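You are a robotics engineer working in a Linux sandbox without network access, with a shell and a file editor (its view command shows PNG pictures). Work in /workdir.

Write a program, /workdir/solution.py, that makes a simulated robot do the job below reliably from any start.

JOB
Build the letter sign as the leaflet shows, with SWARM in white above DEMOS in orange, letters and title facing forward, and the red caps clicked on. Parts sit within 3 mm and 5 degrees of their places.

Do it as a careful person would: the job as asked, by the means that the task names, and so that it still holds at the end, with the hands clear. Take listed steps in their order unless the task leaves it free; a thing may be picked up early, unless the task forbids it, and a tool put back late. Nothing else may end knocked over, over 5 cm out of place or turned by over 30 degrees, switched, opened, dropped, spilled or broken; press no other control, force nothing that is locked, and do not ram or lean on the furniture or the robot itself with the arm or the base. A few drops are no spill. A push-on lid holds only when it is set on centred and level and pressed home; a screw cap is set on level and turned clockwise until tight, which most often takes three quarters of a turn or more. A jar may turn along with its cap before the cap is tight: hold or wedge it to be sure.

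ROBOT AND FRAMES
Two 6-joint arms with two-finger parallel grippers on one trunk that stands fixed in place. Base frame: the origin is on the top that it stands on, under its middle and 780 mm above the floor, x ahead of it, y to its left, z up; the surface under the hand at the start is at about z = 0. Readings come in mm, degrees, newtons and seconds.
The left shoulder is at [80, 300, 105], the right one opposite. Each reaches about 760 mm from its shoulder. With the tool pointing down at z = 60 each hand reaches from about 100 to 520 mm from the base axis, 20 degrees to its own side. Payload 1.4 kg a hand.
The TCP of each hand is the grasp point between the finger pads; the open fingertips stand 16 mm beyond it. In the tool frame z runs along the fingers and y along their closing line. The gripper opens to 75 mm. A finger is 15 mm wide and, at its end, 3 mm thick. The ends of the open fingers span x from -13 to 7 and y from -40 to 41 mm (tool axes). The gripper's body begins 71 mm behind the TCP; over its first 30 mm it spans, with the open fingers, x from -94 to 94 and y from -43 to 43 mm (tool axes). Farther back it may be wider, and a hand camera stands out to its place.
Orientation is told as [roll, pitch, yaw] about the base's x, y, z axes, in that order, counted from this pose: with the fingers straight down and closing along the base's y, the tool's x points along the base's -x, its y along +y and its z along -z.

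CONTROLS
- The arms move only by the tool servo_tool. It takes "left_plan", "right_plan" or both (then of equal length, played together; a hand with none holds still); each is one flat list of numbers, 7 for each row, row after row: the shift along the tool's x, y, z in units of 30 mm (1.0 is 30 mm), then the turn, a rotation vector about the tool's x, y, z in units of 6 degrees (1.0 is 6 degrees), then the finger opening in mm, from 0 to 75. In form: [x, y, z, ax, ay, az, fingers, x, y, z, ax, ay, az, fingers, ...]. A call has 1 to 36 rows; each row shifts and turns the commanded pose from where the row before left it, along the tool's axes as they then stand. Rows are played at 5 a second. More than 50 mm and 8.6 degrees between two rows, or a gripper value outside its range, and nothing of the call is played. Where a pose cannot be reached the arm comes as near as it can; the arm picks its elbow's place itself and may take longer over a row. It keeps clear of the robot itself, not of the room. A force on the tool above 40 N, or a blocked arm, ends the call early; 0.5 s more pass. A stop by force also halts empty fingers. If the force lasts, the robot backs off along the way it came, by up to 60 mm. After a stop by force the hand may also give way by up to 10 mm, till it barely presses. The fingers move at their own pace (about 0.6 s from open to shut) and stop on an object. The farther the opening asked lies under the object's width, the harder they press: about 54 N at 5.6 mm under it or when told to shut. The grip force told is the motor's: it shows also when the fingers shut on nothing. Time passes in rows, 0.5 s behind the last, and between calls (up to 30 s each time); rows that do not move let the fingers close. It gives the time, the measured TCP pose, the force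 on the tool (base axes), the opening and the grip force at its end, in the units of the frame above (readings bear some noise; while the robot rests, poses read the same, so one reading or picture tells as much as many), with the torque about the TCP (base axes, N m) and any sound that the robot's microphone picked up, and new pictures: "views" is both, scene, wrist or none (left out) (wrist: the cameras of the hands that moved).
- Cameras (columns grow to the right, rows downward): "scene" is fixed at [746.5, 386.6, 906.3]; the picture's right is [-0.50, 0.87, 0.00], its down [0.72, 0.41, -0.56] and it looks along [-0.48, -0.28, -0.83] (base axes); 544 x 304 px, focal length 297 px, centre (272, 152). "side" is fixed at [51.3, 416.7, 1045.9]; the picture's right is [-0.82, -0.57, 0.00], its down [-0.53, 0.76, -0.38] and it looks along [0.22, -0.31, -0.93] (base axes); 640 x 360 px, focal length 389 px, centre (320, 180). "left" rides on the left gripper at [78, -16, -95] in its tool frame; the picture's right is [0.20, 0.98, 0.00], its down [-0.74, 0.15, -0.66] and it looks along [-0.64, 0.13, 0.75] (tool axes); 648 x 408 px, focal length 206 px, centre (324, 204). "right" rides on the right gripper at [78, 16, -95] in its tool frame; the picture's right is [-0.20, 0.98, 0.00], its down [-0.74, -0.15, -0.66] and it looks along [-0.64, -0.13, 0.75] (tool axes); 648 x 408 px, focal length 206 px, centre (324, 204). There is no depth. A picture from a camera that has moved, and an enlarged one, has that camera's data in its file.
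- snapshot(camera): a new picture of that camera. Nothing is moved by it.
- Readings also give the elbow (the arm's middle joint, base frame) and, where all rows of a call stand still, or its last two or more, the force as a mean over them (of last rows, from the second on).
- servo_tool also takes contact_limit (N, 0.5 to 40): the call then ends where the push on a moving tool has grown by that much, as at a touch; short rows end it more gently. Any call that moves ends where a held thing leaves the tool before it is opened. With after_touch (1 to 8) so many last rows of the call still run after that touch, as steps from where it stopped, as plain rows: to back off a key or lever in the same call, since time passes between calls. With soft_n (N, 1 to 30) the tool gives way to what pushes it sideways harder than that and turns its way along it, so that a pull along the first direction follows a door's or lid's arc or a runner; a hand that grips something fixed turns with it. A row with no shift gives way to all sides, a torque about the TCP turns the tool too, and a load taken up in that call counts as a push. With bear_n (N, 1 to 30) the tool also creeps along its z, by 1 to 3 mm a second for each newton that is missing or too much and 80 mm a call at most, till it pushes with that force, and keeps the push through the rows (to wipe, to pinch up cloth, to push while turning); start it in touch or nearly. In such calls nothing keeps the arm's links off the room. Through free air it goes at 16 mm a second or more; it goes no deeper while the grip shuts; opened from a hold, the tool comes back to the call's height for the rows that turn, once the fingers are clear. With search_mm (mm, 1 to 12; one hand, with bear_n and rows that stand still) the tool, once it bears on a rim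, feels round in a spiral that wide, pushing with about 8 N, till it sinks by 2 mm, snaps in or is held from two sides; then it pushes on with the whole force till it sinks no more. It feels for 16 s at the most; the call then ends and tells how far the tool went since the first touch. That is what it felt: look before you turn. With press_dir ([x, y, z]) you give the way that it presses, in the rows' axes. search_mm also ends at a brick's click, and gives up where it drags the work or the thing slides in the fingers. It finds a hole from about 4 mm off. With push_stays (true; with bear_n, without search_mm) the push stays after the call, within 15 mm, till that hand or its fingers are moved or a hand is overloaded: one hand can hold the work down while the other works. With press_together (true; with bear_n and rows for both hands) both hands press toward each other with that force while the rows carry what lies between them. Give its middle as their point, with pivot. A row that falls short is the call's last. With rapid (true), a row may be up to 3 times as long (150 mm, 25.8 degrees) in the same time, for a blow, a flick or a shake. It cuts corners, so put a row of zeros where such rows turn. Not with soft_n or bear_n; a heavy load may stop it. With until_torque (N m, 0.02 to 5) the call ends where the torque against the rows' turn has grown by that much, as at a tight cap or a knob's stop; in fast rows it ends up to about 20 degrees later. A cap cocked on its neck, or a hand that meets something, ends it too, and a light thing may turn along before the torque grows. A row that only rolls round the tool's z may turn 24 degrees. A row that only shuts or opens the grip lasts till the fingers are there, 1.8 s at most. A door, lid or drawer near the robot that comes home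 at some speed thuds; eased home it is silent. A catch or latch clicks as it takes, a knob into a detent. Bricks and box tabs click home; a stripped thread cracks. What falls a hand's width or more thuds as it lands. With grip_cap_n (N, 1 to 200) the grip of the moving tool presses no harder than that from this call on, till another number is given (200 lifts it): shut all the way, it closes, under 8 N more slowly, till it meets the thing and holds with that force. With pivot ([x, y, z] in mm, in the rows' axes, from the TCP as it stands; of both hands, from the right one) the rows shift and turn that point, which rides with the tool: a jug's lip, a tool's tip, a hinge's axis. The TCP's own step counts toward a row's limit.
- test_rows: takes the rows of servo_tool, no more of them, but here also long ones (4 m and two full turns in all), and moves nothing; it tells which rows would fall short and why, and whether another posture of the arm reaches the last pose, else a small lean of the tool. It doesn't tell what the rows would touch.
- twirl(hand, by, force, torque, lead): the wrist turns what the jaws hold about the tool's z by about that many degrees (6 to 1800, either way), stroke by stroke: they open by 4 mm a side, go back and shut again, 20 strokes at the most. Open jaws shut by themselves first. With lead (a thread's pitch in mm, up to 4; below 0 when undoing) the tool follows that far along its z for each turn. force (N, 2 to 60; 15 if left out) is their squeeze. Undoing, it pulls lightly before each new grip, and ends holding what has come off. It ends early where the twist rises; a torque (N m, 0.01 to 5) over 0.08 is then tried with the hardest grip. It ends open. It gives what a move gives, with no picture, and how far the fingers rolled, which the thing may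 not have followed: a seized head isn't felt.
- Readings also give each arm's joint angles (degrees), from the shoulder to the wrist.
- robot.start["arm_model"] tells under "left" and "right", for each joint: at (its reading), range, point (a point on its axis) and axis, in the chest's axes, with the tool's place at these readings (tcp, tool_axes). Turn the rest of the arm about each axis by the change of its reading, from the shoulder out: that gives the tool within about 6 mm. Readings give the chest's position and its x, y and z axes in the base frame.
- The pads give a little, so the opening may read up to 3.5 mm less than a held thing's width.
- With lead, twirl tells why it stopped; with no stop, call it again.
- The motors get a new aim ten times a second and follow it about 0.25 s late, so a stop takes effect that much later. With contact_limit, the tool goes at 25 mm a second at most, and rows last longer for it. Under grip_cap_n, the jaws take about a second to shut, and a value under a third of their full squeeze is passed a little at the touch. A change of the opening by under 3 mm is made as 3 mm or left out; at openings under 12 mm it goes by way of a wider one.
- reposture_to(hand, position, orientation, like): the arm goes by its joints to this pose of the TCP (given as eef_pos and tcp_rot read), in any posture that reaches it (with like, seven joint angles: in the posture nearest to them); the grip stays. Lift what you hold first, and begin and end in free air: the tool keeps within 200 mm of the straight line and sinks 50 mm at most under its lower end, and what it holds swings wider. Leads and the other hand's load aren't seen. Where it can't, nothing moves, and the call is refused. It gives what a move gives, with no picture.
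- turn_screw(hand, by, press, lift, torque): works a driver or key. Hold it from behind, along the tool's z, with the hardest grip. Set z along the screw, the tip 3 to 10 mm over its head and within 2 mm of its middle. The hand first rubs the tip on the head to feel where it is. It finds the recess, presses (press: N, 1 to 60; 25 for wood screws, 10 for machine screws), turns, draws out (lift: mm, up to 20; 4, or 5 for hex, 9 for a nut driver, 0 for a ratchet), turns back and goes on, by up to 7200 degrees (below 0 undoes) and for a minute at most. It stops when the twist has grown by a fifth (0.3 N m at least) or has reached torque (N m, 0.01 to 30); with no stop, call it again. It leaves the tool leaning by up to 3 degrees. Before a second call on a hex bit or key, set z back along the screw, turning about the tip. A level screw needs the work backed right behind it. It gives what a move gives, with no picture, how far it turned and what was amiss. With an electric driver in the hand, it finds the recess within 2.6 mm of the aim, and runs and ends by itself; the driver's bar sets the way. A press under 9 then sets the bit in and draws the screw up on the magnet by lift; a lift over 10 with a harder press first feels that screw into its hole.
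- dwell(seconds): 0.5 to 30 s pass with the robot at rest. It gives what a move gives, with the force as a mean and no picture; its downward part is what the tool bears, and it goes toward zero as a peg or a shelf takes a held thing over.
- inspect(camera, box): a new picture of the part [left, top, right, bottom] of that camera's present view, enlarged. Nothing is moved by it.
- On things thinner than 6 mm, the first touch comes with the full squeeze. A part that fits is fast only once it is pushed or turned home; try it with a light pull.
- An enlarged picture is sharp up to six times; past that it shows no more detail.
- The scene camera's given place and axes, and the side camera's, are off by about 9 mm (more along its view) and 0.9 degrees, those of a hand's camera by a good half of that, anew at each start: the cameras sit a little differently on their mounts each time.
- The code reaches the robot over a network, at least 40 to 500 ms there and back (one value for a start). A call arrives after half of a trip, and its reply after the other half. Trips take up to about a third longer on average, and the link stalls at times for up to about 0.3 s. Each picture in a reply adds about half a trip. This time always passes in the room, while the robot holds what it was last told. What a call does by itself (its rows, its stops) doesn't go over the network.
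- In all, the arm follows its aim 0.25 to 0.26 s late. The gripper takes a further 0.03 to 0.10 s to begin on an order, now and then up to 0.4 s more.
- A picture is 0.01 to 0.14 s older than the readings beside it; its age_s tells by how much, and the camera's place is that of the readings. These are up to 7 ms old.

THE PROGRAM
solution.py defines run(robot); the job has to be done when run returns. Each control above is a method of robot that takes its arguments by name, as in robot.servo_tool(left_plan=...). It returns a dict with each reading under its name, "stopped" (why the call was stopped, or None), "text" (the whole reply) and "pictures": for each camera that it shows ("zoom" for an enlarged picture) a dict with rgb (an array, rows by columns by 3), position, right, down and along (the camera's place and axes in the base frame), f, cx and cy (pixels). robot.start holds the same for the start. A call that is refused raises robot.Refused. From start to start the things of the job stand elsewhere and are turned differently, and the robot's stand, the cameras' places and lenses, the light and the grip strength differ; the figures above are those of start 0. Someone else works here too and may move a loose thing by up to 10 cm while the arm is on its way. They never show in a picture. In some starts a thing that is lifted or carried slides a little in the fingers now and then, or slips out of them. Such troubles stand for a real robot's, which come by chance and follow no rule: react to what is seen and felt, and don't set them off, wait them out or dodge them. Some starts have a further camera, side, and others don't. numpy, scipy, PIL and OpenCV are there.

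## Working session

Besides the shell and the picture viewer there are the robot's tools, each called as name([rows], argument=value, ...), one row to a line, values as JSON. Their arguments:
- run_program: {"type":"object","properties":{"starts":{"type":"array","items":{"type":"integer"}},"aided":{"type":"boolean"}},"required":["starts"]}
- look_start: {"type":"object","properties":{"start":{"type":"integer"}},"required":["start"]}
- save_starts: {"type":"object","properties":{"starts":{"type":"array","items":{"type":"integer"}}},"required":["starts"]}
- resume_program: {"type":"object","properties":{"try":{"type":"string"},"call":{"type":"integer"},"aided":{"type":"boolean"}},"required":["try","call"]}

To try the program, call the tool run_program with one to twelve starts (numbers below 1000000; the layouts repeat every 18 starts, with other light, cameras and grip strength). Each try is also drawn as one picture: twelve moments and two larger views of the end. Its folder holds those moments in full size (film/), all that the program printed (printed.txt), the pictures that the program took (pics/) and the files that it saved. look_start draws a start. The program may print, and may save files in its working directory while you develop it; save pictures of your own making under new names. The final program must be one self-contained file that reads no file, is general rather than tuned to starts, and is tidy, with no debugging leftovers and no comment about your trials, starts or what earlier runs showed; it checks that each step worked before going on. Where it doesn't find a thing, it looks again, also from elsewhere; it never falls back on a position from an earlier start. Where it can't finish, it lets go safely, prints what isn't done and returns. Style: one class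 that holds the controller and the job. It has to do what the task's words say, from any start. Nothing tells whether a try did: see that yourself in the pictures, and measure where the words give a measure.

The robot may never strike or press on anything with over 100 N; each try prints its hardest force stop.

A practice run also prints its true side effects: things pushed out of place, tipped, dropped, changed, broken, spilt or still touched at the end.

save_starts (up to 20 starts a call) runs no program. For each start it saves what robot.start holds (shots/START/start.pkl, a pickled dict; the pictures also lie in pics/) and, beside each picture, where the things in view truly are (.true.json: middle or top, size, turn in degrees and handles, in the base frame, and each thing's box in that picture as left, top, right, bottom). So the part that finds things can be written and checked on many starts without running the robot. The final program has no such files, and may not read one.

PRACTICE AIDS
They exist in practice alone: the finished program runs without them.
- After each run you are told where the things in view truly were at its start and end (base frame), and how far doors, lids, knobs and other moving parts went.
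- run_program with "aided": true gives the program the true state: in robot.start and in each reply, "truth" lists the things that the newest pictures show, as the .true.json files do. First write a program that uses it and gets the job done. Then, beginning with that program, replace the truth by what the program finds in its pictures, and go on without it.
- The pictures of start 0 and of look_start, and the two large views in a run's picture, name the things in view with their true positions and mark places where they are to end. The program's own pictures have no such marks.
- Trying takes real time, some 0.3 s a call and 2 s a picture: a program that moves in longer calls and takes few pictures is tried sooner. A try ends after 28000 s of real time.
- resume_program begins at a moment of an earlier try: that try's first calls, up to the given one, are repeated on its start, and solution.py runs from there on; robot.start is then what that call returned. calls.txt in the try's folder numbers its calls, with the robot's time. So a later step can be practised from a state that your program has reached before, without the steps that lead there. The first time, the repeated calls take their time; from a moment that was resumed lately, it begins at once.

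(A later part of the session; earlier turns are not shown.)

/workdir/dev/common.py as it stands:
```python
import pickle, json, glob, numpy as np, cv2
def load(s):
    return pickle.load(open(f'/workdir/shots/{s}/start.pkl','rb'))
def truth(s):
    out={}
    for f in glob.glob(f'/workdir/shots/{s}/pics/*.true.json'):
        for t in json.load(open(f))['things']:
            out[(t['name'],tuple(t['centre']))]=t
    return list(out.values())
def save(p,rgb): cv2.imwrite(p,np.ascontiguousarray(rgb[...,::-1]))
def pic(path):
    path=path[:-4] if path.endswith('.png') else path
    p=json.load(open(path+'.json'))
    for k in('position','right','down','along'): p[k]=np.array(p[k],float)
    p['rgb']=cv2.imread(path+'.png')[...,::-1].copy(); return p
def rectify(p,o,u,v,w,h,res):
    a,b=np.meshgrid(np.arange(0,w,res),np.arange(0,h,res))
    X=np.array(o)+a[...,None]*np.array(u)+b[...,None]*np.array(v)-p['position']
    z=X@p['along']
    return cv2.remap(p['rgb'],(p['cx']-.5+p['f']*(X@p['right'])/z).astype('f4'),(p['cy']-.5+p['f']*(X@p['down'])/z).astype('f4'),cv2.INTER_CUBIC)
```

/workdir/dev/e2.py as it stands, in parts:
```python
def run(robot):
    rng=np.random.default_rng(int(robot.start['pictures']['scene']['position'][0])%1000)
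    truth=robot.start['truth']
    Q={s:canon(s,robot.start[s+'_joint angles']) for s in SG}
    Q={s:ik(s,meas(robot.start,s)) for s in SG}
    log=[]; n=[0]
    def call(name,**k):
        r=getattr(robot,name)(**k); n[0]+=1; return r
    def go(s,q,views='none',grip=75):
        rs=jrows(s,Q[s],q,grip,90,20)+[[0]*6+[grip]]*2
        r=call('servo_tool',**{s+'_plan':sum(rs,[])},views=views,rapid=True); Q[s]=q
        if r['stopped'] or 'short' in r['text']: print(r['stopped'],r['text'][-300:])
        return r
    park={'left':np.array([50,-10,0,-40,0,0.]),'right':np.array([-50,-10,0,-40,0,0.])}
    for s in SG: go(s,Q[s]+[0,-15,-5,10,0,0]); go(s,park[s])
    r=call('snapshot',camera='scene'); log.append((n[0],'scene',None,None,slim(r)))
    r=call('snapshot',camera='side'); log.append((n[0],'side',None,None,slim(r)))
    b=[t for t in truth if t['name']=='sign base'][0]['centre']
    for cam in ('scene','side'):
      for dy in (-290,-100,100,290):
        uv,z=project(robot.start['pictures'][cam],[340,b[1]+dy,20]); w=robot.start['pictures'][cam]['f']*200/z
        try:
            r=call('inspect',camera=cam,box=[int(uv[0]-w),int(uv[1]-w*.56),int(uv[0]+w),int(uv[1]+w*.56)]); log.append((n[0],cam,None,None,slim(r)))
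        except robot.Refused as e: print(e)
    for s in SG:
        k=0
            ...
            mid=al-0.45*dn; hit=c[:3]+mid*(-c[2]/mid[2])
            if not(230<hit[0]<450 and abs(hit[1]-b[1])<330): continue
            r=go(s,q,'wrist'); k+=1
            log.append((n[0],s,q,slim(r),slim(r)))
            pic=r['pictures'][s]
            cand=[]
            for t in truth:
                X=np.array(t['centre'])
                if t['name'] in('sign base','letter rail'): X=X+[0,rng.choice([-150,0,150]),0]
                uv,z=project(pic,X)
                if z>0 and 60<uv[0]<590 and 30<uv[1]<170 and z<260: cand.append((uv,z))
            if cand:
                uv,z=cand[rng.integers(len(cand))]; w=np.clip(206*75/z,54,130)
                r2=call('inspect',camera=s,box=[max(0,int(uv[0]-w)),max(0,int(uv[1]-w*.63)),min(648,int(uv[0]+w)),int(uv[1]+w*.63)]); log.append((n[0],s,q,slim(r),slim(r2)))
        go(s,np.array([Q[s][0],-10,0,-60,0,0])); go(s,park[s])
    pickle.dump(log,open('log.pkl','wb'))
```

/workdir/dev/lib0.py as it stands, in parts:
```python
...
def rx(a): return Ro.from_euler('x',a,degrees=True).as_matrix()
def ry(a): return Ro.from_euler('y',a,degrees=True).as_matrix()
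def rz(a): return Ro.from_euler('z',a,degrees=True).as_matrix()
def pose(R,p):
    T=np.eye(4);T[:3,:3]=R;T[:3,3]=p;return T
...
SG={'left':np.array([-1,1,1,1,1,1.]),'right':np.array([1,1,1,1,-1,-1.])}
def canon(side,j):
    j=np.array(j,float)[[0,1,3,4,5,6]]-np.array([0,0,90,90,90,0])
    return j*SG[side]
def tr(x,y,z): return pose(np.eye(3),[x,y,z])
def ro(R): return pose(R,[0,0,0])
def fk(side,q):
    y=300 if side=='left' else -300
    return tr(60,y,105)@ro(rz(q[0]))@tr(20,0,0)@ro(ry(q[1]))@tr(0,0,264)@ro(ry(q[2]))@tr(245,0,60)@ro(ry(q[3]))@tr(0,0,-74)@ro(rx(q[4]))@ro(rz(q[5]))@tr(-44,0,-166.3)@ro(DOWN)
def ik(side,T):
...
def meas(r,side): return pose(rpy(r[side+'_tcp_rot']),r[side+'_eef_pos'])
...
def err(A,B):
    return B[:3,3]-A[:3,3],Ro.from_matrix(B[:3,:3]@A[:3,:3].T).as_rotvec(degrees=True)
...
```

View /workdir/v/a.png

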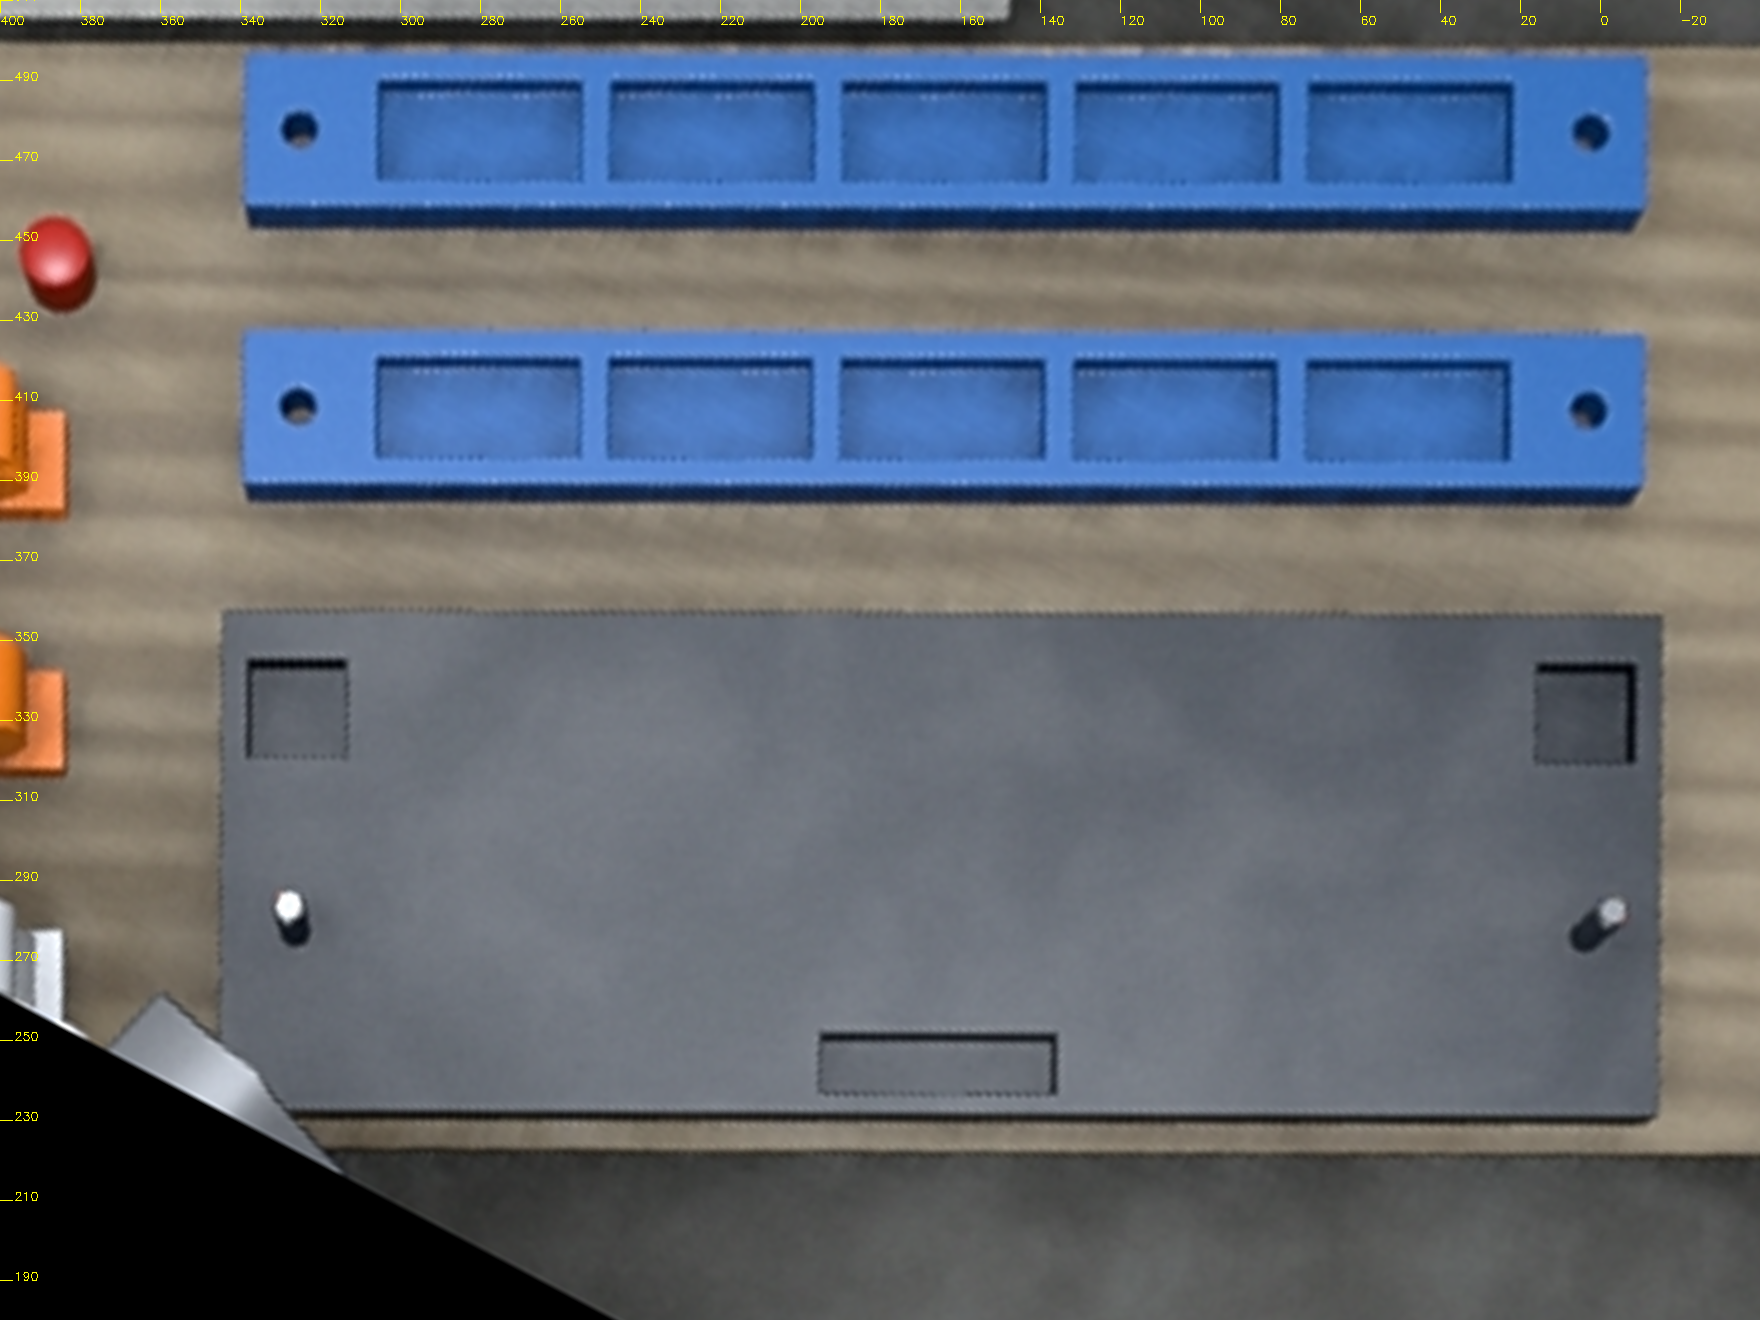

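```bash
cd /workdir
cd dev; cat > vis0.py <<'E'
from lib0 import *
from common import *
def rect(w,h,x=0,y=0): return np.array([[-w,-h],[w,-h],[w,h],[-w,h]])/2+[x,y]
def circle(d,x=0,y=0,n=24):
    a=np.arange(n)*2*np.pi/n; return np.c_[np.cos(a),np.sin(a)]*d/2+[x,y]
def move(T,p): return p@T[:3,:3].T+T[:3,3]
def inv(T): return pose(T[:3,:3].T,-T[:3,:3].T@T[:3,3])
def expm(x): return pose(Ro.from_rotvec(x[3:]).as_matrix(),x[:3])
def logm(T): return np.r_[T[:3,3],Ro.from_matrix(T[:3,:3]).as_rotvec()]
class Shape:
    RES=0.4
    def __init__(s,prisms,axis='z',step=2.0):
        """prisms: (outline, low, high, solid)"""
        s.frame=np.eye(3) if axis=='z' else np.array([[1.,0,0],[0,0,-1],[0,1,0]])
        E=[];ids=[]
        for pi,(loop,lo,hi,solid) in enumerate(prisms):
            loop=np.asarray(loop,float)
            d=np.roll(loop,-1,0)-loop
            area=(loop[:,0]*d[:,1]-loop[:,1]*d[:,0]).sum()
            L=np.linalg.norm(d,axis=1);t=np.c_[d/L[:,None],0*L]
            n=np.c_[t[:,1],-t[:,0],0*L]*np.sign(area)*(1 if solid else -1)
            up=np.array([0,0,1.])
            for i in range(len(loop)):
                k=max(1,int(round(L[i]/(step*(1+L[i]/120)))))
                for a in (np.arange(k)+.5)/k:
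                    p=loop[i]+a*d[i]
                    for j,w in enumerate((lo,hi)):
                        E.append([np.r_[p,w],t[i],n[i],up]);ids.append((pi,i,j,0,a))
                k=max(1,int(round((hi-lo)/step)))
                sm=t[i]@t[i-1]>0.87
                for a in (np.arange(k)+.5)/k:
                    E.append([np.r_[loop[i],lo+a*(hi-lo)],up,n[i],n[i-1]]);ids.append((pi,i,2,sm,a))
        E=np.array(E);s.ids=np.array(ids)
        allp=np.vstack([p[0] for p in prisms])
        s.o=allp.min(0)-2;size=np.ceil((allp.max(0)+2-s.o)/s.RES).astype(int)
        s.lo=np.full(size[::-1],1e3,'f4');s.hi=-s.lo
        for loop,lo,hi,solid in prisms:
            m=np.zeros(size[::-1],np.uint8)
            cv2.fillPoly(m,[np.round(((loop-s.o)/s.RES-.5)*16).astype(np.int32)],1,shift=4);m=m>0
            if solid: s.lo[m]=np.minimum(s.lo[m],lo);s.hi[m]=np.maximum(s.hi[m],hi)
            else:
                top=m&(hi>=s.hi-.01);bot=m&(lo<=s.lo+.01)
                s.hi[top]=lo;s.lo[bot]=hi
                s.hi[top&bot]=-1e3;s.lo[top&bot]=1e3
        k=np.ones((3,3),np.uint8);s.lo=cv2.dilate(s.lo,k)+.3;s.hi=cv2.erode(s.hi,k)-.3
        s.box=np.array([np.r_[allp.min(0),min(p[1] for p in prisms)],np.r_[allp.max(0),max(p[2] for p in prisms)]])
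        mid=(s.box[0,2]+s.box[1,2])/2
        cap=s.ids[:,2]<2
        upw=s.inside(E[:,0]+[0,0,1]-E[:,2]*1.2)&s.inside(E[:,0]+[0,0,1]+E[:,2]*1.2)
        dnw=s.inside(E[:,0]-[0,0,1]-E[:,2]*1.2)&s.inside(E[:,0]-[0,0,1]+E[:,2]*1.2)
        upn=s.inside(E[:,0]+[0,0,1]-E[:,2]*1.2);dnn=s.inside(E[:,0]-[0,0,1]-E[:,2]*1.2)
        down=cap&(upw|(upn&~dnn))
        E[down,3]*=-1
        s.concave=cap&(upw|dnw)
        keep=~s.inside(E[:,0])&~(cap&upw&dnw)
        E=E[keep]@s.frame.T;s.ids=s.ids[keep];s.concave=s.concave[keep]
        s.pts,s.tan,s.n1,s.n2=E[:,0],E[:,1],E[:,2],E[:,3];s.smooth=s.ids[:,3]>0
    def inside(s,p):
        i=np.clip(((p[...,0]-s.o[0])/s.RES).astype(int),0,s.lo.shape[1]-1);j=np.clip(((p[...,1]-s.o[1])/s.RES).astype(int),0,s.lo.shape[0]-1)
        return (p[...,2]>s.lo[j,i])&(p[...,2]<s.hi[j,i])
    def hides(s,p,eye):
        p=p@s.frame;d=eye@s.frame-p
        with np.errstate(divide='ignore',invalid='ignore'):
            a=(s.box[0]-p)/d;b=(s.box[1]-p)/d
        t0=np.maximum(np.minimum(a,b).max(1),0);t1=np.minimum(np.maximum(a,b).min(1),1)
        k=np.flatnonzero(t1>t0);out=np.zeros(len(p),bool)
        if len(k):
            t=t0[k,None]+(t1-t0)[k,None]*np.linspace(.08,1,24)**1.6
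            out[k]=s.inside(p[k,None]+t[...,None]*d[k,None]).any(1)
        return out
    def facing(s,eye):
        v=eye-s.pts;v/=np.linalg.norm(v,axis=1)[:,None]
        a=(v*s.n1).sum(1);b=(v*s.n2).sum(1)
        return np.flatnonzero(np.where(s.smooth,a*b<0,np.where(s.concave,np.minimum(a,b)>0.03,np.maximum(a,b)>0.03)))
class View:
    def __init__(s,p):
        s.rgb=p['rgb'];s.f=p['f'];s.c=np.array([p['cx'],p['cy']])-.5
        R=np.c_[p['right'],p['down'],p['along']];u,_,vt=np.linalg.svd(R)
        s.T=pose(u@vt,p['position']);s.T0=s.T.copy();s.mask=None
        s.prep()
    def prep(s):
        im=cv2.GaussianBlur(s.rgb.astype('f4'),(0,0),.7)
        s.gx=cv2.Sobel(im,-1,1,0,ksize=3,scale=1/8);s.gy=cv2.Sobel(im,-1,0,1,ksize=3,scale=1/8)
        s.lev=cv2.GaussianBlur(im.max(2),(0,0),3)+25
    def px(s,X):
        p=move(inv(s.T),X);return p[...,:2]/p[...,2:]*s.f+s.c,p[...,2]
def edges(v,shape,T,others=(),thin=1):
    eye=move(inv(T),v.T[:3,3]);k=shape.facing(eye)[::thin]
    X=move(T,shape.pts[k]);uv,z=v.px(X);h,w=v.rgb.shape[:2]
    ok=(z>15)&(uv[:,0]>3)&(uv[:,0]<w-4)&(uv[:,1]>3)&(uv[:,1]<h-4)
    if v.mask is not None: ok[ok]=v.mask[uv[ok,1].astype(int),uv[ok,0].astype(int)]==0
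    k=k[ok];k=k[~shape.hides(shape.pts[k],eye)]
    for o,To in others:
        if o is shape and To is T: continue
        k=k[~o.hides(move(inv(To)@T,shape.pts[k]),move(inv(To),v.T[:3,3]))]
    return k
def search(v,shape,T,k,R,ncand=3):
    X=move(T,shape.pts[k]);uv,z=v.px(X);t=v.px(X+shape.tan[k]@T[:3,:3].T*.5)[0]-uv
    t/=np.linalg.norm(t,axis=1)[:,None]+1e-9;n=np.c_[-t[:,1],t[:,0]]
    o=np.arange(-R-1,R+2);P=(uv[:,None]+o[:,None]*n[:,None]).astype('f4')
    gx=gy=0
    for a in(-1.5,0,1.5):
        Q=P+(a*t[:,None]).astype('f4')
        gx=gx+cv2.remap(v.gx,Q,None,cv2.INTER_LINEAR)/3;gy=gy+cv2.remap(v.gy,Q,None,cv2.INTER_LINEAR)/3
    gn=np.linalg.norm(gx*n[:,0,None,None]+gy*n[:,1,None,None],axis=2);gt=np.linalg.norm(gx*t[:,0,None,None]+gy*t[:,1,None,None],axis=2)
    st=((gn-1.5*gt)/cv2.remap(v.lev,P,None,cv2.INTER_LINEAR,borderValue=1e3))[:,1:-1]
    a,b,c=gn[:,:-2],gn[:,1:-1],gn[:,2:]
    st=np.where((b>=a)&(b>c),np.maximum(st,0),0)
    off=o[1:-1]+np.clip(.5*(a-c)/np.minimum(a-2*b+c,-1e-6),-.5,.5)
    i=np.argsort(-st,1)[:,:ncand]
    st=np.take_along_axis(st,i,1);off=np.take_along_axis(off,i,1)
    return n,(uv*n).sum(1)[:,None]+off,st
def resid(v,X,n,m,st,sig):
    p=move(inv(v.T),X);uv=p[:,:2]/p[:,2:]*v.f+v.c
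    r=m-(uv*n).sum(1)[:,None]
    q=st**2/(st**2+.03**2)*np.sqrt(np.minimum(st,.3)/.3+.05)*np.exp(-.5*(r/sig)**2)
    i=q.argmax(1);a=np.arange(len(r));r=r[a,i];w=q[a,i]
    g=np.c_[n,-(p[:,:2]*n).sum(1)/p[:,2]]*(v.f/p[:,2:])@v.T[:3,:3].T
    return r,w,g
def fitcam(v,objs,sched=((12,6),(6,3),(3,1.2),(3,.7))):
    for R,sig in sched:
        D=[]
        for sh,T in objs:
            k=edges(v,sh,T,objs)
            if len(k): D.append((move(T,sh.pts[k]),)+search(v,sh,T,k,R))
        if not D: return 0,0,None
        if len(D)>1: X,n,m,st=[np.concatenate(x) for x in zip(*D)]
        else: X,n,m,st=D[0]
        for it in range(4):
            r,w,g=resid(v,X,n,m,st,sig)
            J=-np.c_[g,np.cross(X-v.T[:3,3],g)]
            H=J.T@(J*w[:,None]);x=np.linalg.solve(H+np.diag([1e-2]*3+[300]*3)*sig**2,J.T@(w*r))
            v.T=pose(Ro.from_rotvec(x[3:]).as_matrix()@v.T[:3,:3],v.T[:3,3]+x[:3])
    return w.mean(),len(w),H
def draw(v,objs,sc=2,gamma=.7):
    im=cv2.resize((255*(v.rgb/255.)**gamma).astype('u1'),None,fx=sc,fy=sc,interpolation=cv2.INTER_CUBIC)
    for sh,T in objs:
        k=edges(v,sh,T,objs);uv,z=v.px(move(T,sh.pts[k]))
        for p in (uv+.5)*sc-.5: cv2.circle(im,(int(p[0]*8),int(p[1]*8)),8,(0,255,0),-1,cv2.LINE_AA,3)
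    return im
def tpose(t,h): return pose(rz(t['yaw']),np.array(t['centre'])-[0,0,h/2])
E
cat > shapes0.py <<'E'
from vis0 import *
G=dict(rl=350,rw=38,rh=16,pl=51.2,pw=25.2,pd=8,pitch=58,hx=161,hd=9.2,bl=360,bw=125,bh=14,sw=25.2,sy=37.5,sd=8,py=-17.5,pin=8,tl=59.2,tw=15.2,ty=-50.5,td=6,ph=44)
def rail(g=G): return Shape([(rect(g['rl'],g['rw']),0,g['rh'],1)]+[(rect(g['pl'],g['pw'],i*g['pitch']),g['rh']-g['pd'],g['rh'],0) for i in range(-2,3)]+[(circle(g['hd'],s*g['hx']),0,g['rh'],0) for s in(-1,1)])
def base(g=G): return Shape([(rect(g['bl'],g['bw']),0,g['bh'],1)]+[(rect(g['sw'],g['sw'],s*g['hx'],g['sy']),g['bh']-g['sd'],g['bh'],0) for s in(-1,1)]+[(rect(g['tl'],g['tw'],0,g['ty']),g['bh']-g['td'],g['bh'],0)]+[(circle(g['pin'],s*g['hx'],g['py']),g['bh'],g['ph'],1) for s in(-1,1)])
E
cat > c1.py <<'E'
from shapes0 import *
import sys
RAIL=rail();BASE=base()
out=[]
for run,s in (('004_start3',3),('004_start10',10)):
    log=pickle.load(open(f'../runs/{run}/log.pkl','rb'))
    files=sorted(glob.glob(f'../runs/{run}/pics/*.png'))[4:]
    assert len(files)==len(log),(len(files),len(log))
    tt=truth(s)
    objs=[(RAIL,tpose(t,16)) for t in tt if t['name']=='letter rail']+[(BASE,tpose(t,44)) for t in tt if t['name']=='sign base']
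    for f,(n,cam,q,r,r2) in zip(files,log):
        if cam not in SG: continue
        if 'zoom' in f: out[-1]['zoom']=f; continue
        v=View(pic(f)); v.mask=np.zeros((408,648),'u1'); 
        poly=np.array([[250,160],[275,160],[260,320],[375,320],[365,180],[400,180],[540,330],[480,408],[130,408],[90,290]])
        if cam=='right': poly=np.c_[648-poly[:,0],poly[:,1]]
        cv2.fillPoly(v.mask,[poly],1)
        best=[]
        X=np.vstack([move(T,sh.pts[edges(v,sh,T,objs)]) for sh,T in objs[:2]])
        im=v.rgb.astype('f4');blue=((im[...,2]-im[...,0])/(im[...,2]+20)>.35).astype('f4')
        for a in np.arange(-8,9,2):
            for b in np.arange(-8,9,2):
              for c in(-4,0,4):
                v.T=v.T0@ro(rx(a)@ry(b)@rz(c))
                uv=v.px(X)[0].astype('f4')
                best.append((cv2.remap(blue,uv[None],None,cv2.INTER_LINEAR).mean() if len(X) else 0,a,b,c))
        best.sort(reverse=True);res=[]
        for _,a,b,c in best[:6]:
            v.T=v.T0@ro(rx(a)@ry(b)@rz(c)); sc,N,H=fitcam(v,objs);res.append((sc,N,H,v.T.copy()))
        sc,N,H,v.T=max(res,key=lambda x:x[0]*x[1])
        out.append(dict(s=s,f=f,cam=cam,qc=q,r=r,T=v.T,T0=v.T0,sc=sc,N=N,H=H))
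        e=logm(inv(v.T0)@v.T)
        print(s,f[-13:-4],'%.2f'%sc,N,e[:3],np.degrees(e[3:]),canon(cam,r[cam+'_joint angles']).round(),np.abs(canon(cam,r[cam+'_joint angles'])-q).max().round(1))
pickle.dump(out,open('c1.pkl','wb'))
E
time python3 c1.py > c1.txt; sed -n '1,12p;31,40p;61,68p;91,98p' c1.txt
```

```text
3 /016_left 0.62 1539 [ -2.68   3.97 -10.27] [ 0.15  1.49 -2.49] [ 34. -20.  20. -13. -23. -27.] 2.2
3 /018_left 0.60 1289 [-2.71  4.13 -8.78] [ 0.12  2.1  -1.58] [ -9. -27.  31. -27.  -3.  39.] 1.7
3 /021_left 0.63 1264 [-3.32  1.88 -8.51] [-0.28  1.09 -1.87] [  4.  -1.  11. -11.  -3. -23.] 2.4
3 /023_left 0.42 1114 [-3.62 -3.82 -6.16] [-0.34  0.95 -3.22] [ 31. -16.  29. -30. -11. -29.] 1.2
3 /025_left 0.57 1315 [-5.82  0.05 -9.02] [-0.16  0.88 -2.33] [-44.   4.   3. -11.   4. -91.] 1.9
3 /028_left 0.57 1359 [-4.25  1.5  -9.49] [ 0.24  2.22 -1.08] [-32.  16.  -6. -23. -10.   6.] 1.8
3 /030_left 0.58 1327 [-2.88  4.51 -7.43] [ 0.16  2.03 -1.41] [-12.   9.   8. -29. -16.  36.] 1.6
3 /032_left 0.61 959 [-2.29  5.29 -6.42] [-0.15  2.01 -1.43] [-16.  10.  -3. -18.   3.  64.] 2.1
3 /034_left 0.47 1463 [-4.65  1.85 -8.45] [-0.62  1.19 -1.71] [  18.    6.    6.  -12.  -12. -108.] 1.8
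3 /036_left 0.62 1511 [-4.02  6.79 -9.96] [ 0.25  1.87 -2.03] [ 11.   7.  10. -15. -31.   4.] 0.6
3 /039_left 0.54 1177 [-4.36  0.84 -7.87] [-0.24  2.11 -1.24] [-37.  18.  -8. -12.  -4.  20.] 1.7
3 /041_left 0.55 858 [-3.84  3.12 -8.8 ] [-0.23  1.79 -1.63] [-10. -10.  22. -10.   4.  56.] 2.2
3 085_right 0.46 477 [-8.14 -2.15 22.16] [-1.52  0.98 -3.  ] [  31.  -35.   42.  -33.   -0. -106.] 5.2
3 087_right 0.49 510 [-9.52 -0.04 15.84] [ 1.71  2.17 -1.56] [ 37.  20.  -3. -11.  -2.  80.] 3.6
3 090_right 0.38 1375 [-6.52 -0.25 17.17] [ 1.79  2.07 -2.37] [ 26.   5.   9. -24.   6.  58.] 4.8
3 092_right 0.48 1317 [-9.53 -3.41 19.69] [-0.28  0.63 -3.99] [ 57.  -6.  13. -18. -20. -57.] 5.6
3 094_right 0.42 867 [-8.15 -4.87 21.49] [-1.43  1.09 -3.11] [ 44.  22.  -8. -15. -10. -84.] 4.6
3 097_right 0.49 1215 [-7.63 -0.88 18.36] [ 1.4   3.16 -1.62] [ 44.   4.  12. -23. -11.  95.] 3.8
3 099_right 0.52 1352 [-7.03 -0.84 18.91] [ 0.25  0.21 -3.49] [ 30.  21. -12. -18.   9. -46.] 3.5
3 102_right 0.40 781 [-8.27  5.11 17.79] [ 1.26  1.01 -3.76] [ 36.  17.  -3. -14.  -1. -60.] 4.0
3 104_right 0.30 664 [-11.41   3.2   27.04] [ 1.89  1.76 -1.37] [ 41.   3.  11. -12. -12. -84.] 4.5
3 106_right 0.47 1255 [-7.1   2.04 10.85] [ 1.91  0.19 -2.72] [  6. -19.  40. -57.  15.  -5.] 6.0
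10 /016_left 0.48 1029 [ 3.19 13.73  1.45] [3.46 0.62 2.66] [-16. -10.  15.  -7.   1.  29.] 0.6
10 /019_left 0.55 1304 [3.14 1.86 3.52] [2.07 2.06 2.56] [-54.  24. -16.  -9.   1.  18.] 1.5
10 /021_left 0.54 1056 [  6.45 -11.18  -3.03] [ 3.69 -1.17  2.64] [-85.  -7.  19. -44.  29. -29.] 0.5
10 /023_left 0.51 1596 [ 3.99 -4.86 12.66] [-1.19  0.37  3.68] [-68.   2.   9. -19.  33.  81.] 0.6
10 /025_left 0.52 1333 [-0.44 -4.97 -1.19] [ 2.71 -1.02 -0.84] [-21. -29.  24. -13. -21. -75.] 0.8
10 /028_left 0.49 1655 [ 4.82 -3.08  0.48] [2.97 1.35 1.3 ] [-34. -34.  29. -26. -14.  -8.] 0.5
10 /030_left 0.50 1184 [-1.83 -1.5  13.81] [-1.47  1.21  2.82] [-54. -13.  17. -16.  16.  94.] 0.6
10 /032_left 0.55 1408 [ 7.74 -1.93 -0.37] [3.25 1.57 2.1 ] [-57.   0.  10. -34.  -3.  -2.] 0.7
10 087_right 0.65 1047 [2.63 1.35 7.09] [-1.18 -2.32  0.42] [ 53. -10.  25. -28.   7.  72.] 5.7
10 088_right 0.58 764 [-5.69  0.17 -4.77] [1.15 0.3  3.23] [ 13. -20.  37. -31.  -1. -64.] 7.3
10 090_right 0.60 1372 [-8.51 -2.64 -1.69] [-2.02  0.42  1.5 ] [-25. -14.  24. -23.  26.  17.] 8.1
10 092_right 0.51 1435 [-0.8  -3.59  0.05] [-1.76 -2.24 -0.61] [ -3.   1.  19. -25.  23.  83.] 6.6
10 094_right 0.58 1182 [ 2.99 -2.33  7.57] [-1.59 -1.96  0.41] [ 42.   6.   2. -12.  15.  59.] 5.0
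10 096_right 0.50 801 [ 0.32 -4.54  6.99] [-0.21  1.03  3.63] [ 31. -14.  30. -23. -24. -23.] 7.0
10 098_right 0.55 1117 [ 1.66 -4.67  4.25] [-0.82 -0.56  2.45] [ 49.  40. -36.  -9.   8.  -7.] 3.7
10 099_right 0.56 1376 [ 2.81 -2.02  4.98] [-1.72 -1.89  0.25] [ 32.   2.  16. -29.  10.  61.] 7.1
real	0m28.052s
user	0m27.382s
sys	0m0.284s
```

```bash
cd /workdir/dev; cat > c2.py <<'E'
from shapes0 import *
D=pickle.load(open('c1.pkl','rb'))
def fmask(cam,p=None):
    poly=np.array([[245,155],[280,155],[265,320],[370,320],[360,175],[405,175],[540,330],[480,408],[130,408],[90,290]],float)
    if cam=='right': poly=np.c_[648-poly[:,0],poly[:,1]]
    if p is not None: poly=(poly-[324,204])*p['f']/206.2+[p['cx'],p['cy']]
    m=np.zeros((408,648),'u1');cv2.fillPoly(m,[poly.astype('i4')],1);return m
if __name__=='__main__':
  g=dict(G);keys=[k for k in g if k not in('hx',)]
  OB={s:[(0 if t['name']=='letter rail' else 1,tpose(t,16 if t['name']=='letter rail' else 44)) for t in truth(s) if t['name'] in('letter rail','sign base')] for s in(3,10)}
  for it in range(4):
    SH=[rail(g),base(g)];dP=[]
    for i,fn in enumerate((rail,base)):
        d=[]
        for k in keys:
            h=dict(g);h[k]+=1e-4;s2=fn(h)
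            if len(s2.pts)!=len(SH[i].pts): h[k]-=2e-4;s2=fn(h);d.append(-(s2.pts-SH[i].pts)/1e-4)
            else: d.append((s2.pts-SH[i].pts)/1e-4)
        dP.append(np.stack(d,-1))
    K=len(keys);NP=K+18;HH=np.zeros((NP,NP));bb=np.zeros(NP)
    for d in D:
        if d['sc']<.42 or d['N']<600: continue
        objs=[(SH[i],T) for i,T in OB[d['s']]]
        Js=[];rs=[];ws=[]
        for f in [d['f']]+([d['zoom']] if 'zoom' in d else []):
            p=pic(f);v=View(p);v.mask=fmask(d['cam'],p);v.T=d['T'];zm=p['f']/206.2
            for oi,(i,T) in enumerate(OB[d['s']]):
                k=edges(v,SH[i],T,objs)
                if not len(k): continue
                X=move(T,SH[i].pts[k]);n,m,st=search(v,SH[i],T,k,int(3*zm+1));r,w,gg=resid(v,X,n,m,st,[1.2,.9,.7,.7][it]*zm**.7)
                J=np.zeros((len(k),6+NP));J[:,:6]=-np.c_[gg,np.cross(X-v.T[:3,3],gg)]
                J[:,6:6+K]=np.einsum('ni,nik->nk',gg@T[:3,:3],dP[i][k])
                o=6+K+(9 if d['s']==10 else 0)+oi*3
                J[:,o:o+2]=gg[:,:2];J[:,o+2]=np.cross(X-T[:3,3],gg)[:,2]
                Js.append(J);rs.append(r);ws.append(w)
        J=np.vstack(Js);r=np.concatenate(rs);w=np.concatenate(ws)
        H=J.T@(J*w[:,None]);b=J.T@(w*r);Hi=np.linalg.inv(H[:6,:6])
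        HH+=H[6:,6:]-H[6:,:6]@Hi@H[:6,6:];bb+=b[6:]-H[6:,:6]@Hi@b[:6];d['up']=(Hi@b[:6],Hi@H[:6,6:]);d['H']=H[:6,:6]
    x=np.linalg.solve(HH+np.diag([1e-1]*K+[1,1,1e5]*6),bb)
    for k,dx in zip(keys,x): g[k]+=dx
    for si,s in enumerate((3,10)):
        for oi,(i,T) in enumerate(OB[s]):
            e=x[K+si*9+oi*3:][:3];T[:2,3]+=e[:2];T[:3,:3]=rz(np.degrees(e[2]))@T[:3,:3]
    for d in D:
        if 'up' in d:
            y=d['up'][0]-d['up'][1]@x;d['T']=pose(Ro.from_rotvec(y[3:]).as_matrix()@d['T'][:3,:3],d['T'][:3,3]+y[:3])
    print({k:round(float(v),2) for k,v in g.items()})
  for s in OB: print([(T[:3,3].round(2),np.degrees(np.arctan2(T[1,0],T[0,0])).round(2)) for i,T in OB[s]])
  pickle.dump((D,g,OB),open('c2.pkl','wb'))
E
time python3 c2.py
cat > c3.py <<'E'
from shapes0 import *
from scipy.optimize import least_squares
D,g,OB=pickle.load(open('c2.pkl','rb'))
def chain(side,q):
    y=300 if side=='left' else -300
    F=[tr(60,y,105)@ro(rz(q[0]))];F.append(F[-1]@tr(20,0,0)@ro(ry(q[1])));F.append(F[-1]@tr(0,0,264)@ro(ry(q[2])));F.append(F[-1]@tr(245,0,60)@ro(ry(q[3])))
    F.append(F[-1]@tr(0,0,-74)@ro(rx(q[4])));F.append(F[-1]@ro(rz(q[5])));return F
AX=[2,1,1,1,0,2]
def grav(side,q):
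    F=chain(side,q);coms=[(1,[0,0,132],1.3),(2,[120,0,50],.9),(3,[0,0,-50],.45),(4,[0,0,-20],.4),(5,[-10,0,-80],.7)]
    tau=np.zeros(6)
    for l,c,m in coms:
        p=move(F[l],np.array(c,float))
        for j in range(l+1): tau[j]+=np.cross((p-F[j][:3,3])/1000,[0,0,-9.81*m])@F[j][:3,AX[j]]
    return tau
if __name__=='__main__':
 for s in(3,10):
  for cam in SG:
    DD=[d for d in D if d['s']==s and d['cam']==cam]
    prev=None
    for d in DD:
        d['q']=ik(cam,meas(d['r'],cam));d['q']=.5*(d['q']+canon(cam,d['r'][cam+'_joint angles']))
        d['dir']=np.sign(d['q']-prev) if prev is not None else np.zeros(6);prev=d['q']
        d['g']=grav(cam,d['q'])
    DD=[d for d in DD if 'up' in d]
    M=[inv(fk(cam,d['q']))@d['T0'] for d in DD];M0=pose(Ro.from_matrix([m[:3,:3] for m in M]).mean().as_matrix(),np.mean([m[:3,3] for m in M],0))
    print(s,cam,len(DD),'mount',M0[:3,3],Ro.from_matrix(M0[:3,:3]).as_rotvec(degrees=True))
    for mode in ('off','off+g','off+g+dir','off+g+sg','off+g+dir+sg','off+g+dir+sg+scale'):
        def f(x,raw=False):
            out=[]
            for d in DD:
                q=d['q']+x[:6]
                if '+g' in mode: q=q+x[12:18]*d['g']
                if 'dir' in mode: q=q+x[18:24]*d['dir']
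                if 'sg' in mode: q=q+x[24:30]*np.tanh(d['g']/.05)
                if 'scale' in mode: q=q+x[30:36]*d['q']/100
                T=fk(cam,q)@expm(x[6:12]*[1,1,1,.01745,.01745,.01745])@M0
                e=err(T,d['T']);out.append(np.r_[e[0],e[1]])
            out=np.array(out)
            if raw: return out
            return np.r_[(out*[1,1,1,4,4,4]).ravel(),x*np.r_[[.1]*6,[.1]*3,[.5]*3,[.3]*24]]
        x=least_squares(f,np.zeros(36),loss='soft_l1').x
        print('  ',mode,'rms',1.48*np.median(np.abs(f(x,True)),0))
        if mode in('off+g','off+g+dir+sg+scale'): print('      ',x[:6],x[6:12],x[12:18],*((x[18:24],x[24:30],x[30:]) if 'sg' in mode else ()))
E
python3 c3.py
```

```text
{'rl': 349.93, 'rw': 38.1, 'rh': 15.03, 'pl': 51.18, 'pw': 25.14, 'pd': 7.42, 'pitch': 58.02, 'hx': 161.0, 'hd': 9.16, 'bl': 359.74, 'bw': 124.78, 'bh': 14.79, 'sw': 25.18, 'sy': 37.84, 'sd': 9.34, 'py': -17.78, 'pin': 7.63, 'tl': 59.06, 'tw': 15.25, 'ty': -50.34, 'td': 8.06, 'ph': 43.91}
{'rl': 349.89, 'rw': 38.11, 'rh': 15.03, 'pl': 51.18, 'pw': 25.13, 'pd': 7.4, 'pitch': 58.01, 'hx': 161.0, 'hd': 9.19, 'bl': 359.72, 'bw': 124.71, 'bh': 15.01, 'sw': 25.16, 'sy': 37.91, 'sd': 9.57, 'py': -17.88, 'pin': 7.57, 'tl': 59.14, 'tw': 15.2, 'ty': -50.24, 'td': 9.11, 'ph': 43.99}
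{'rl': 349.87, 'rw': 38.1, 'rh': 15.06, 'pl': 51.18, 'pw': 25.13, 'pd': 7.41, 'pitch': 58.01, 'hx': 161.0, 'hd': 9.21, 'bl': 359.72, 'bw': 124.68, 'bh': 15.15, 'sw': 25.13, 'sy': 37.93, 'sd': 9.64, 'py': -17.91, 'pin': 7.6, 'tl': 59.22, 'tw': 15.18, 'ty': -50.19, 'td': 9.48, 'ph': 44.22}
{'rl': 349.86, 'rw': 38.09, 'rh': 15.07, 'pl': 51.18, 'pw': 25.13, 'pd': 7.41, 'pitch': 58.01, 'hx': 161.0, 'hd': 9.21, 'bl': 359.72, 'bw': 124.66, 'bh': 15.23, 'sw': 25.11, 'sy': 37.94, 'sd': 9.66, 'py': -17.92, 'pin': 7.67, 'tl': 59.26, 'tw': 15.18, 'ty': -50.16, 'td': 9.64, 'ph': 44.35}
[(array([280.75,  82.04,   6.  ]), np.float64(-90.0)), (array([394.09,  82.  ,   6.  ]), np.float64(-90.0)), (array([463.16,  81.97,   6.  ]), np.float64(-90.0))]
[(array([280.79, -17.97,   6.  ]), np.float64(-90.01)), (array([394.08, -18.01,   6.  ]), np.float64(-90.0)), (array([463.13, -18.02,   6.  ]), np.float64(-90.0))]
3 left 23 mount [ 77.78 -15.96 -94.41] [-34.34 -28.    74.65]
   off rms [1.08 0.88 0.65 0.3  0.17 0.24]
   off+g rms [0.96 0.93 0.48 0.28 0.11 0.23]
       [ 0.5   0.21 -1.22  0.43 -0.09  1.75] [ 1.91 -0.56 -8.97 -0.03 -0.25 -0.05] [ 0.    0.01  0.24  0.51 -0.25 -1.24]
   off+g+dir rms [1.08 0.55 0.41 0.3  0.14 0.11]
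   off+g+sg rms [0.98 0.93 0.51 0.27 0.14 0.24]
   off+g+dir+sg rms [0.73 0.61 0.28 0.21 0.14 0.12]
   off+g+dir+sg+scale rms [0.71 0.67 0.27 0.19 0.15 0.08]
       [ 0.5   0.97 -1.89  0.58 -0.1   1.76] [ 1.78 -0.24 -8.75 -0.1  -0.3  -0.06] [-0.   -0.16  0.4  -0.57 -0.96 -0.01] [-0.15 -0.03 -0.04 -0.09 -0.1  -0.07] [-0.    0.11 -0.21  0.24 -0.02 -0.07] [ 0.15  2.15  0.03 -0.35 -0.6   0.04]
3 right 16 mount [ 77.51  16.09 -95.55] [-29.49 -36.22  96.78]
   off rms [0.69 1.4  2.02 0.35 0.17 0.11]
   off+g rms [0.57 1.28 2.03 0.17 0.11 0.12]
       [-0.02  1.33 -1.38  1.43 -1.16  2.94] [-9.   -4.16 14.81  0.01  0.12  0.  ] [-0.   -0.    0.07  0.49 -0.02 -0.13]
   off+g+dir rms [0.28 0.84 1.93 0.24 0.11 0.15]
   off+g+sg rms [0.65 1.51 2.01 0.21 0.14 0.12]
   off+g+dir+sg rms [0.32 0.81 1.88 0.24 0.14 0.17]
   off+g+dir+sg+scale rms [0.32 0.76 1.82 0.16 0.09 0.17]
       [ 0.28  1.11 -0.46  1.7  -1.16  2.89] [-8.31 -4.52 14.28  0.08  0.25  0.01] [-0.    0.03 -0.11  0.58  2.89  0.05] [-0.1  -0.06  0.08 -0.2   0.04 -0.11] [ 0.    0.12 -0.05 -0.01 -0.11 -0.24] [-0.52  0.16  0.34  1.81  2.13 -0.02]
10 left 24 mount [ 77.95 -16.43 -94.23] [-34.35 -28.03  74.76]
   off rms [1.47 3.26 3.03 0.27 0.23 0.25]
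   off+g rms [1.33 3.52 1.71 0.38 0.26 0.25]
       [ 0.94  2.57 -7.68  3.53  1.01 -1.42] [ 0.34 -2.77  7.13 -0.06  0.63  0.14] [ 0.   -0.11  1.02 -0.74 -0.32 -2.51]
   off+g+dir rms [0.98 3.9  1.84 0.34 0.28 0.16]
   off+g+sg rms [1.33 3.55 1.61 0.38 0.24 0.22]
   off+g+dir+sg rms [1.05 3.85 1.76 0.35 0.29 0.16]
   off+g+dir+sg+scale rms [0.78 3.54 1.49 0.31 0.2  0.24]
       [  0.47   6.39 -11.26   3.71   1.03  -1.33] [ 0.27 -2.58  6.28 -0.04  0.61  0.13] [-0.   -0.96  1.92 -0.58 -0.85 -0.21] [-0.14 -0.11 -0.07 -0.12 -0.05  0.03] [ 0.    0.61 -0.86  0.07  0.07 -0.82] [-0.76 11.73  0.07  2.68 -0.14 -0.26]
10 right 27 mount [ 78.19  16.13 -96.26] [-29.46 -36.31  96.88]
   off rms [1.74 3.29 2.98 0.3  0.35 0.19]
   off+g rms [1.33 3.47 1.25 0.29 0.3  0.18]
       [ 0.08 -3.25  6.95 -3.06  1.27 -1.99] [ 0.54 -6.1  -0.21  0.12  0.64  0.24] [ 0.    0.21 -0.84  1.72  0.11  0.98]
   off+g+dir rms [1.26 3.38 1.19 0.25 0.29 0.09]
   off+g+sg rms [1.24 3.47 1.04 0.28 0.31 0.17]
   off+g+dir+sg rms [1.28 3.22 1.08 0.25 0.29 0.09]
   off+g+dir+sg+scale rms [1.28 2.14 1.21 0.32 0.28 0.4 ]
       [-0.33 -4.5   6.3  -3.74  1.14 -1.98] [-0.09 -6.24 -0.59  0.07  0.6   0.24] [ 0.    0.57 -0.77  0.46 -0.95  0.03] [-0.23  0.1   0.11  0.01 -0.12  0.2 ] [-0.   -0.58  0.6   0.06  0.12  0.53] [ 1.88 -6.03 -1.46 -3.23  0.04 -0.22]
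real	0m20.988s
user	0m38.953s
sys	0m0.154s
```

```bash
cd /workdir/dev; cat > c4.py <<'E'
from c2 import *
D,g,OB=pickle.load(open('c2.pkl','rb'))
SH=[rail(g),base(g)]
ims=[]
for s in(3,10):
  for cam in SG:
    HH=np.zeros((4,4));bb=np.zeros(4)
    for d in D:
        if d['s']!=s or d['cam']!=cam or 'up' not in d: continue
        objs=[(SH[i],T) for i,T in OB[s]]
        p=pic(d['f']);v=View(p);v.mask=fmask(cam,p);v.T=d['T'];Js=[];rs=[];ws=[]
        for sh,T in objs:
            k=edges(v,sh,T,objs)
            if not len(k): continue
            X=move(T,sh.pts[k]);n,m,st=search(v,sh,T,k,3);r,w,gg=resid(v,X,n,m,st,1.)
            u=(v.px(X)[0]-v.c);un=(u*n).sum(1)
            Js.append(np.c_[-gg,-np.cross(X-v.T[:3,3],gg),un/100,un*(u**2).sum(1)/206**2/100,n]);rs.append(r);ws.append(w)
        J=np.vstack(Js);r=np.concatenate(rs);w=np.concatenate(ws)
        H=J.T@(J*w[:,None]);b=J.T@(w*r);Hi=np.linalg.inv(H[:6,:6])
        HH+=H[6:,6:]-H[6:,:6]@Hi@H[:6,6:];bb+=b[6:]-H[6:,:6]@Hi@b[:6]
    print(s,cam,'df% k1% dcx dcy',np.linalg.solve(HH,bb))
for d in D:
    if 'zoom' in d and 'up' in d:
        objs=[(SH[i],T) for i,T in OB[d['s']]]
        p=pic(d['zoom']);v=View(p);v.mask=fmask(d['cam'],p);v.T=d['T']
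        n=len(edges(v,*objs[0],objs)),len(edges(v,*objs[1],objs))
        ims.append((n,draw(v,objs,1.5)))
a=sorted(ims,key=lambda x:-x[0][0])[:4]+sorted(ims,key=lambda x:-x[0][1])[:2]
save('../v/a.png',np.vstack([np.hstack([a[i][1],a[i+1][1]]) for i in(0,2,4)]))
E
python3 c4.py
```

```text
3 left df% k1% dcx dcy [-0.04 -0.01  0.01  0.07]
3 right df% k1% dcx dcy [ 0.1  -0.06 -0.13  0.43]
10 left df% k1% dcx dcy [-0.21 -0.01  0.03 -0.25]
10 right df% k1% dcx dcy [-0.12 -0.03 -0.13  0.23]
```

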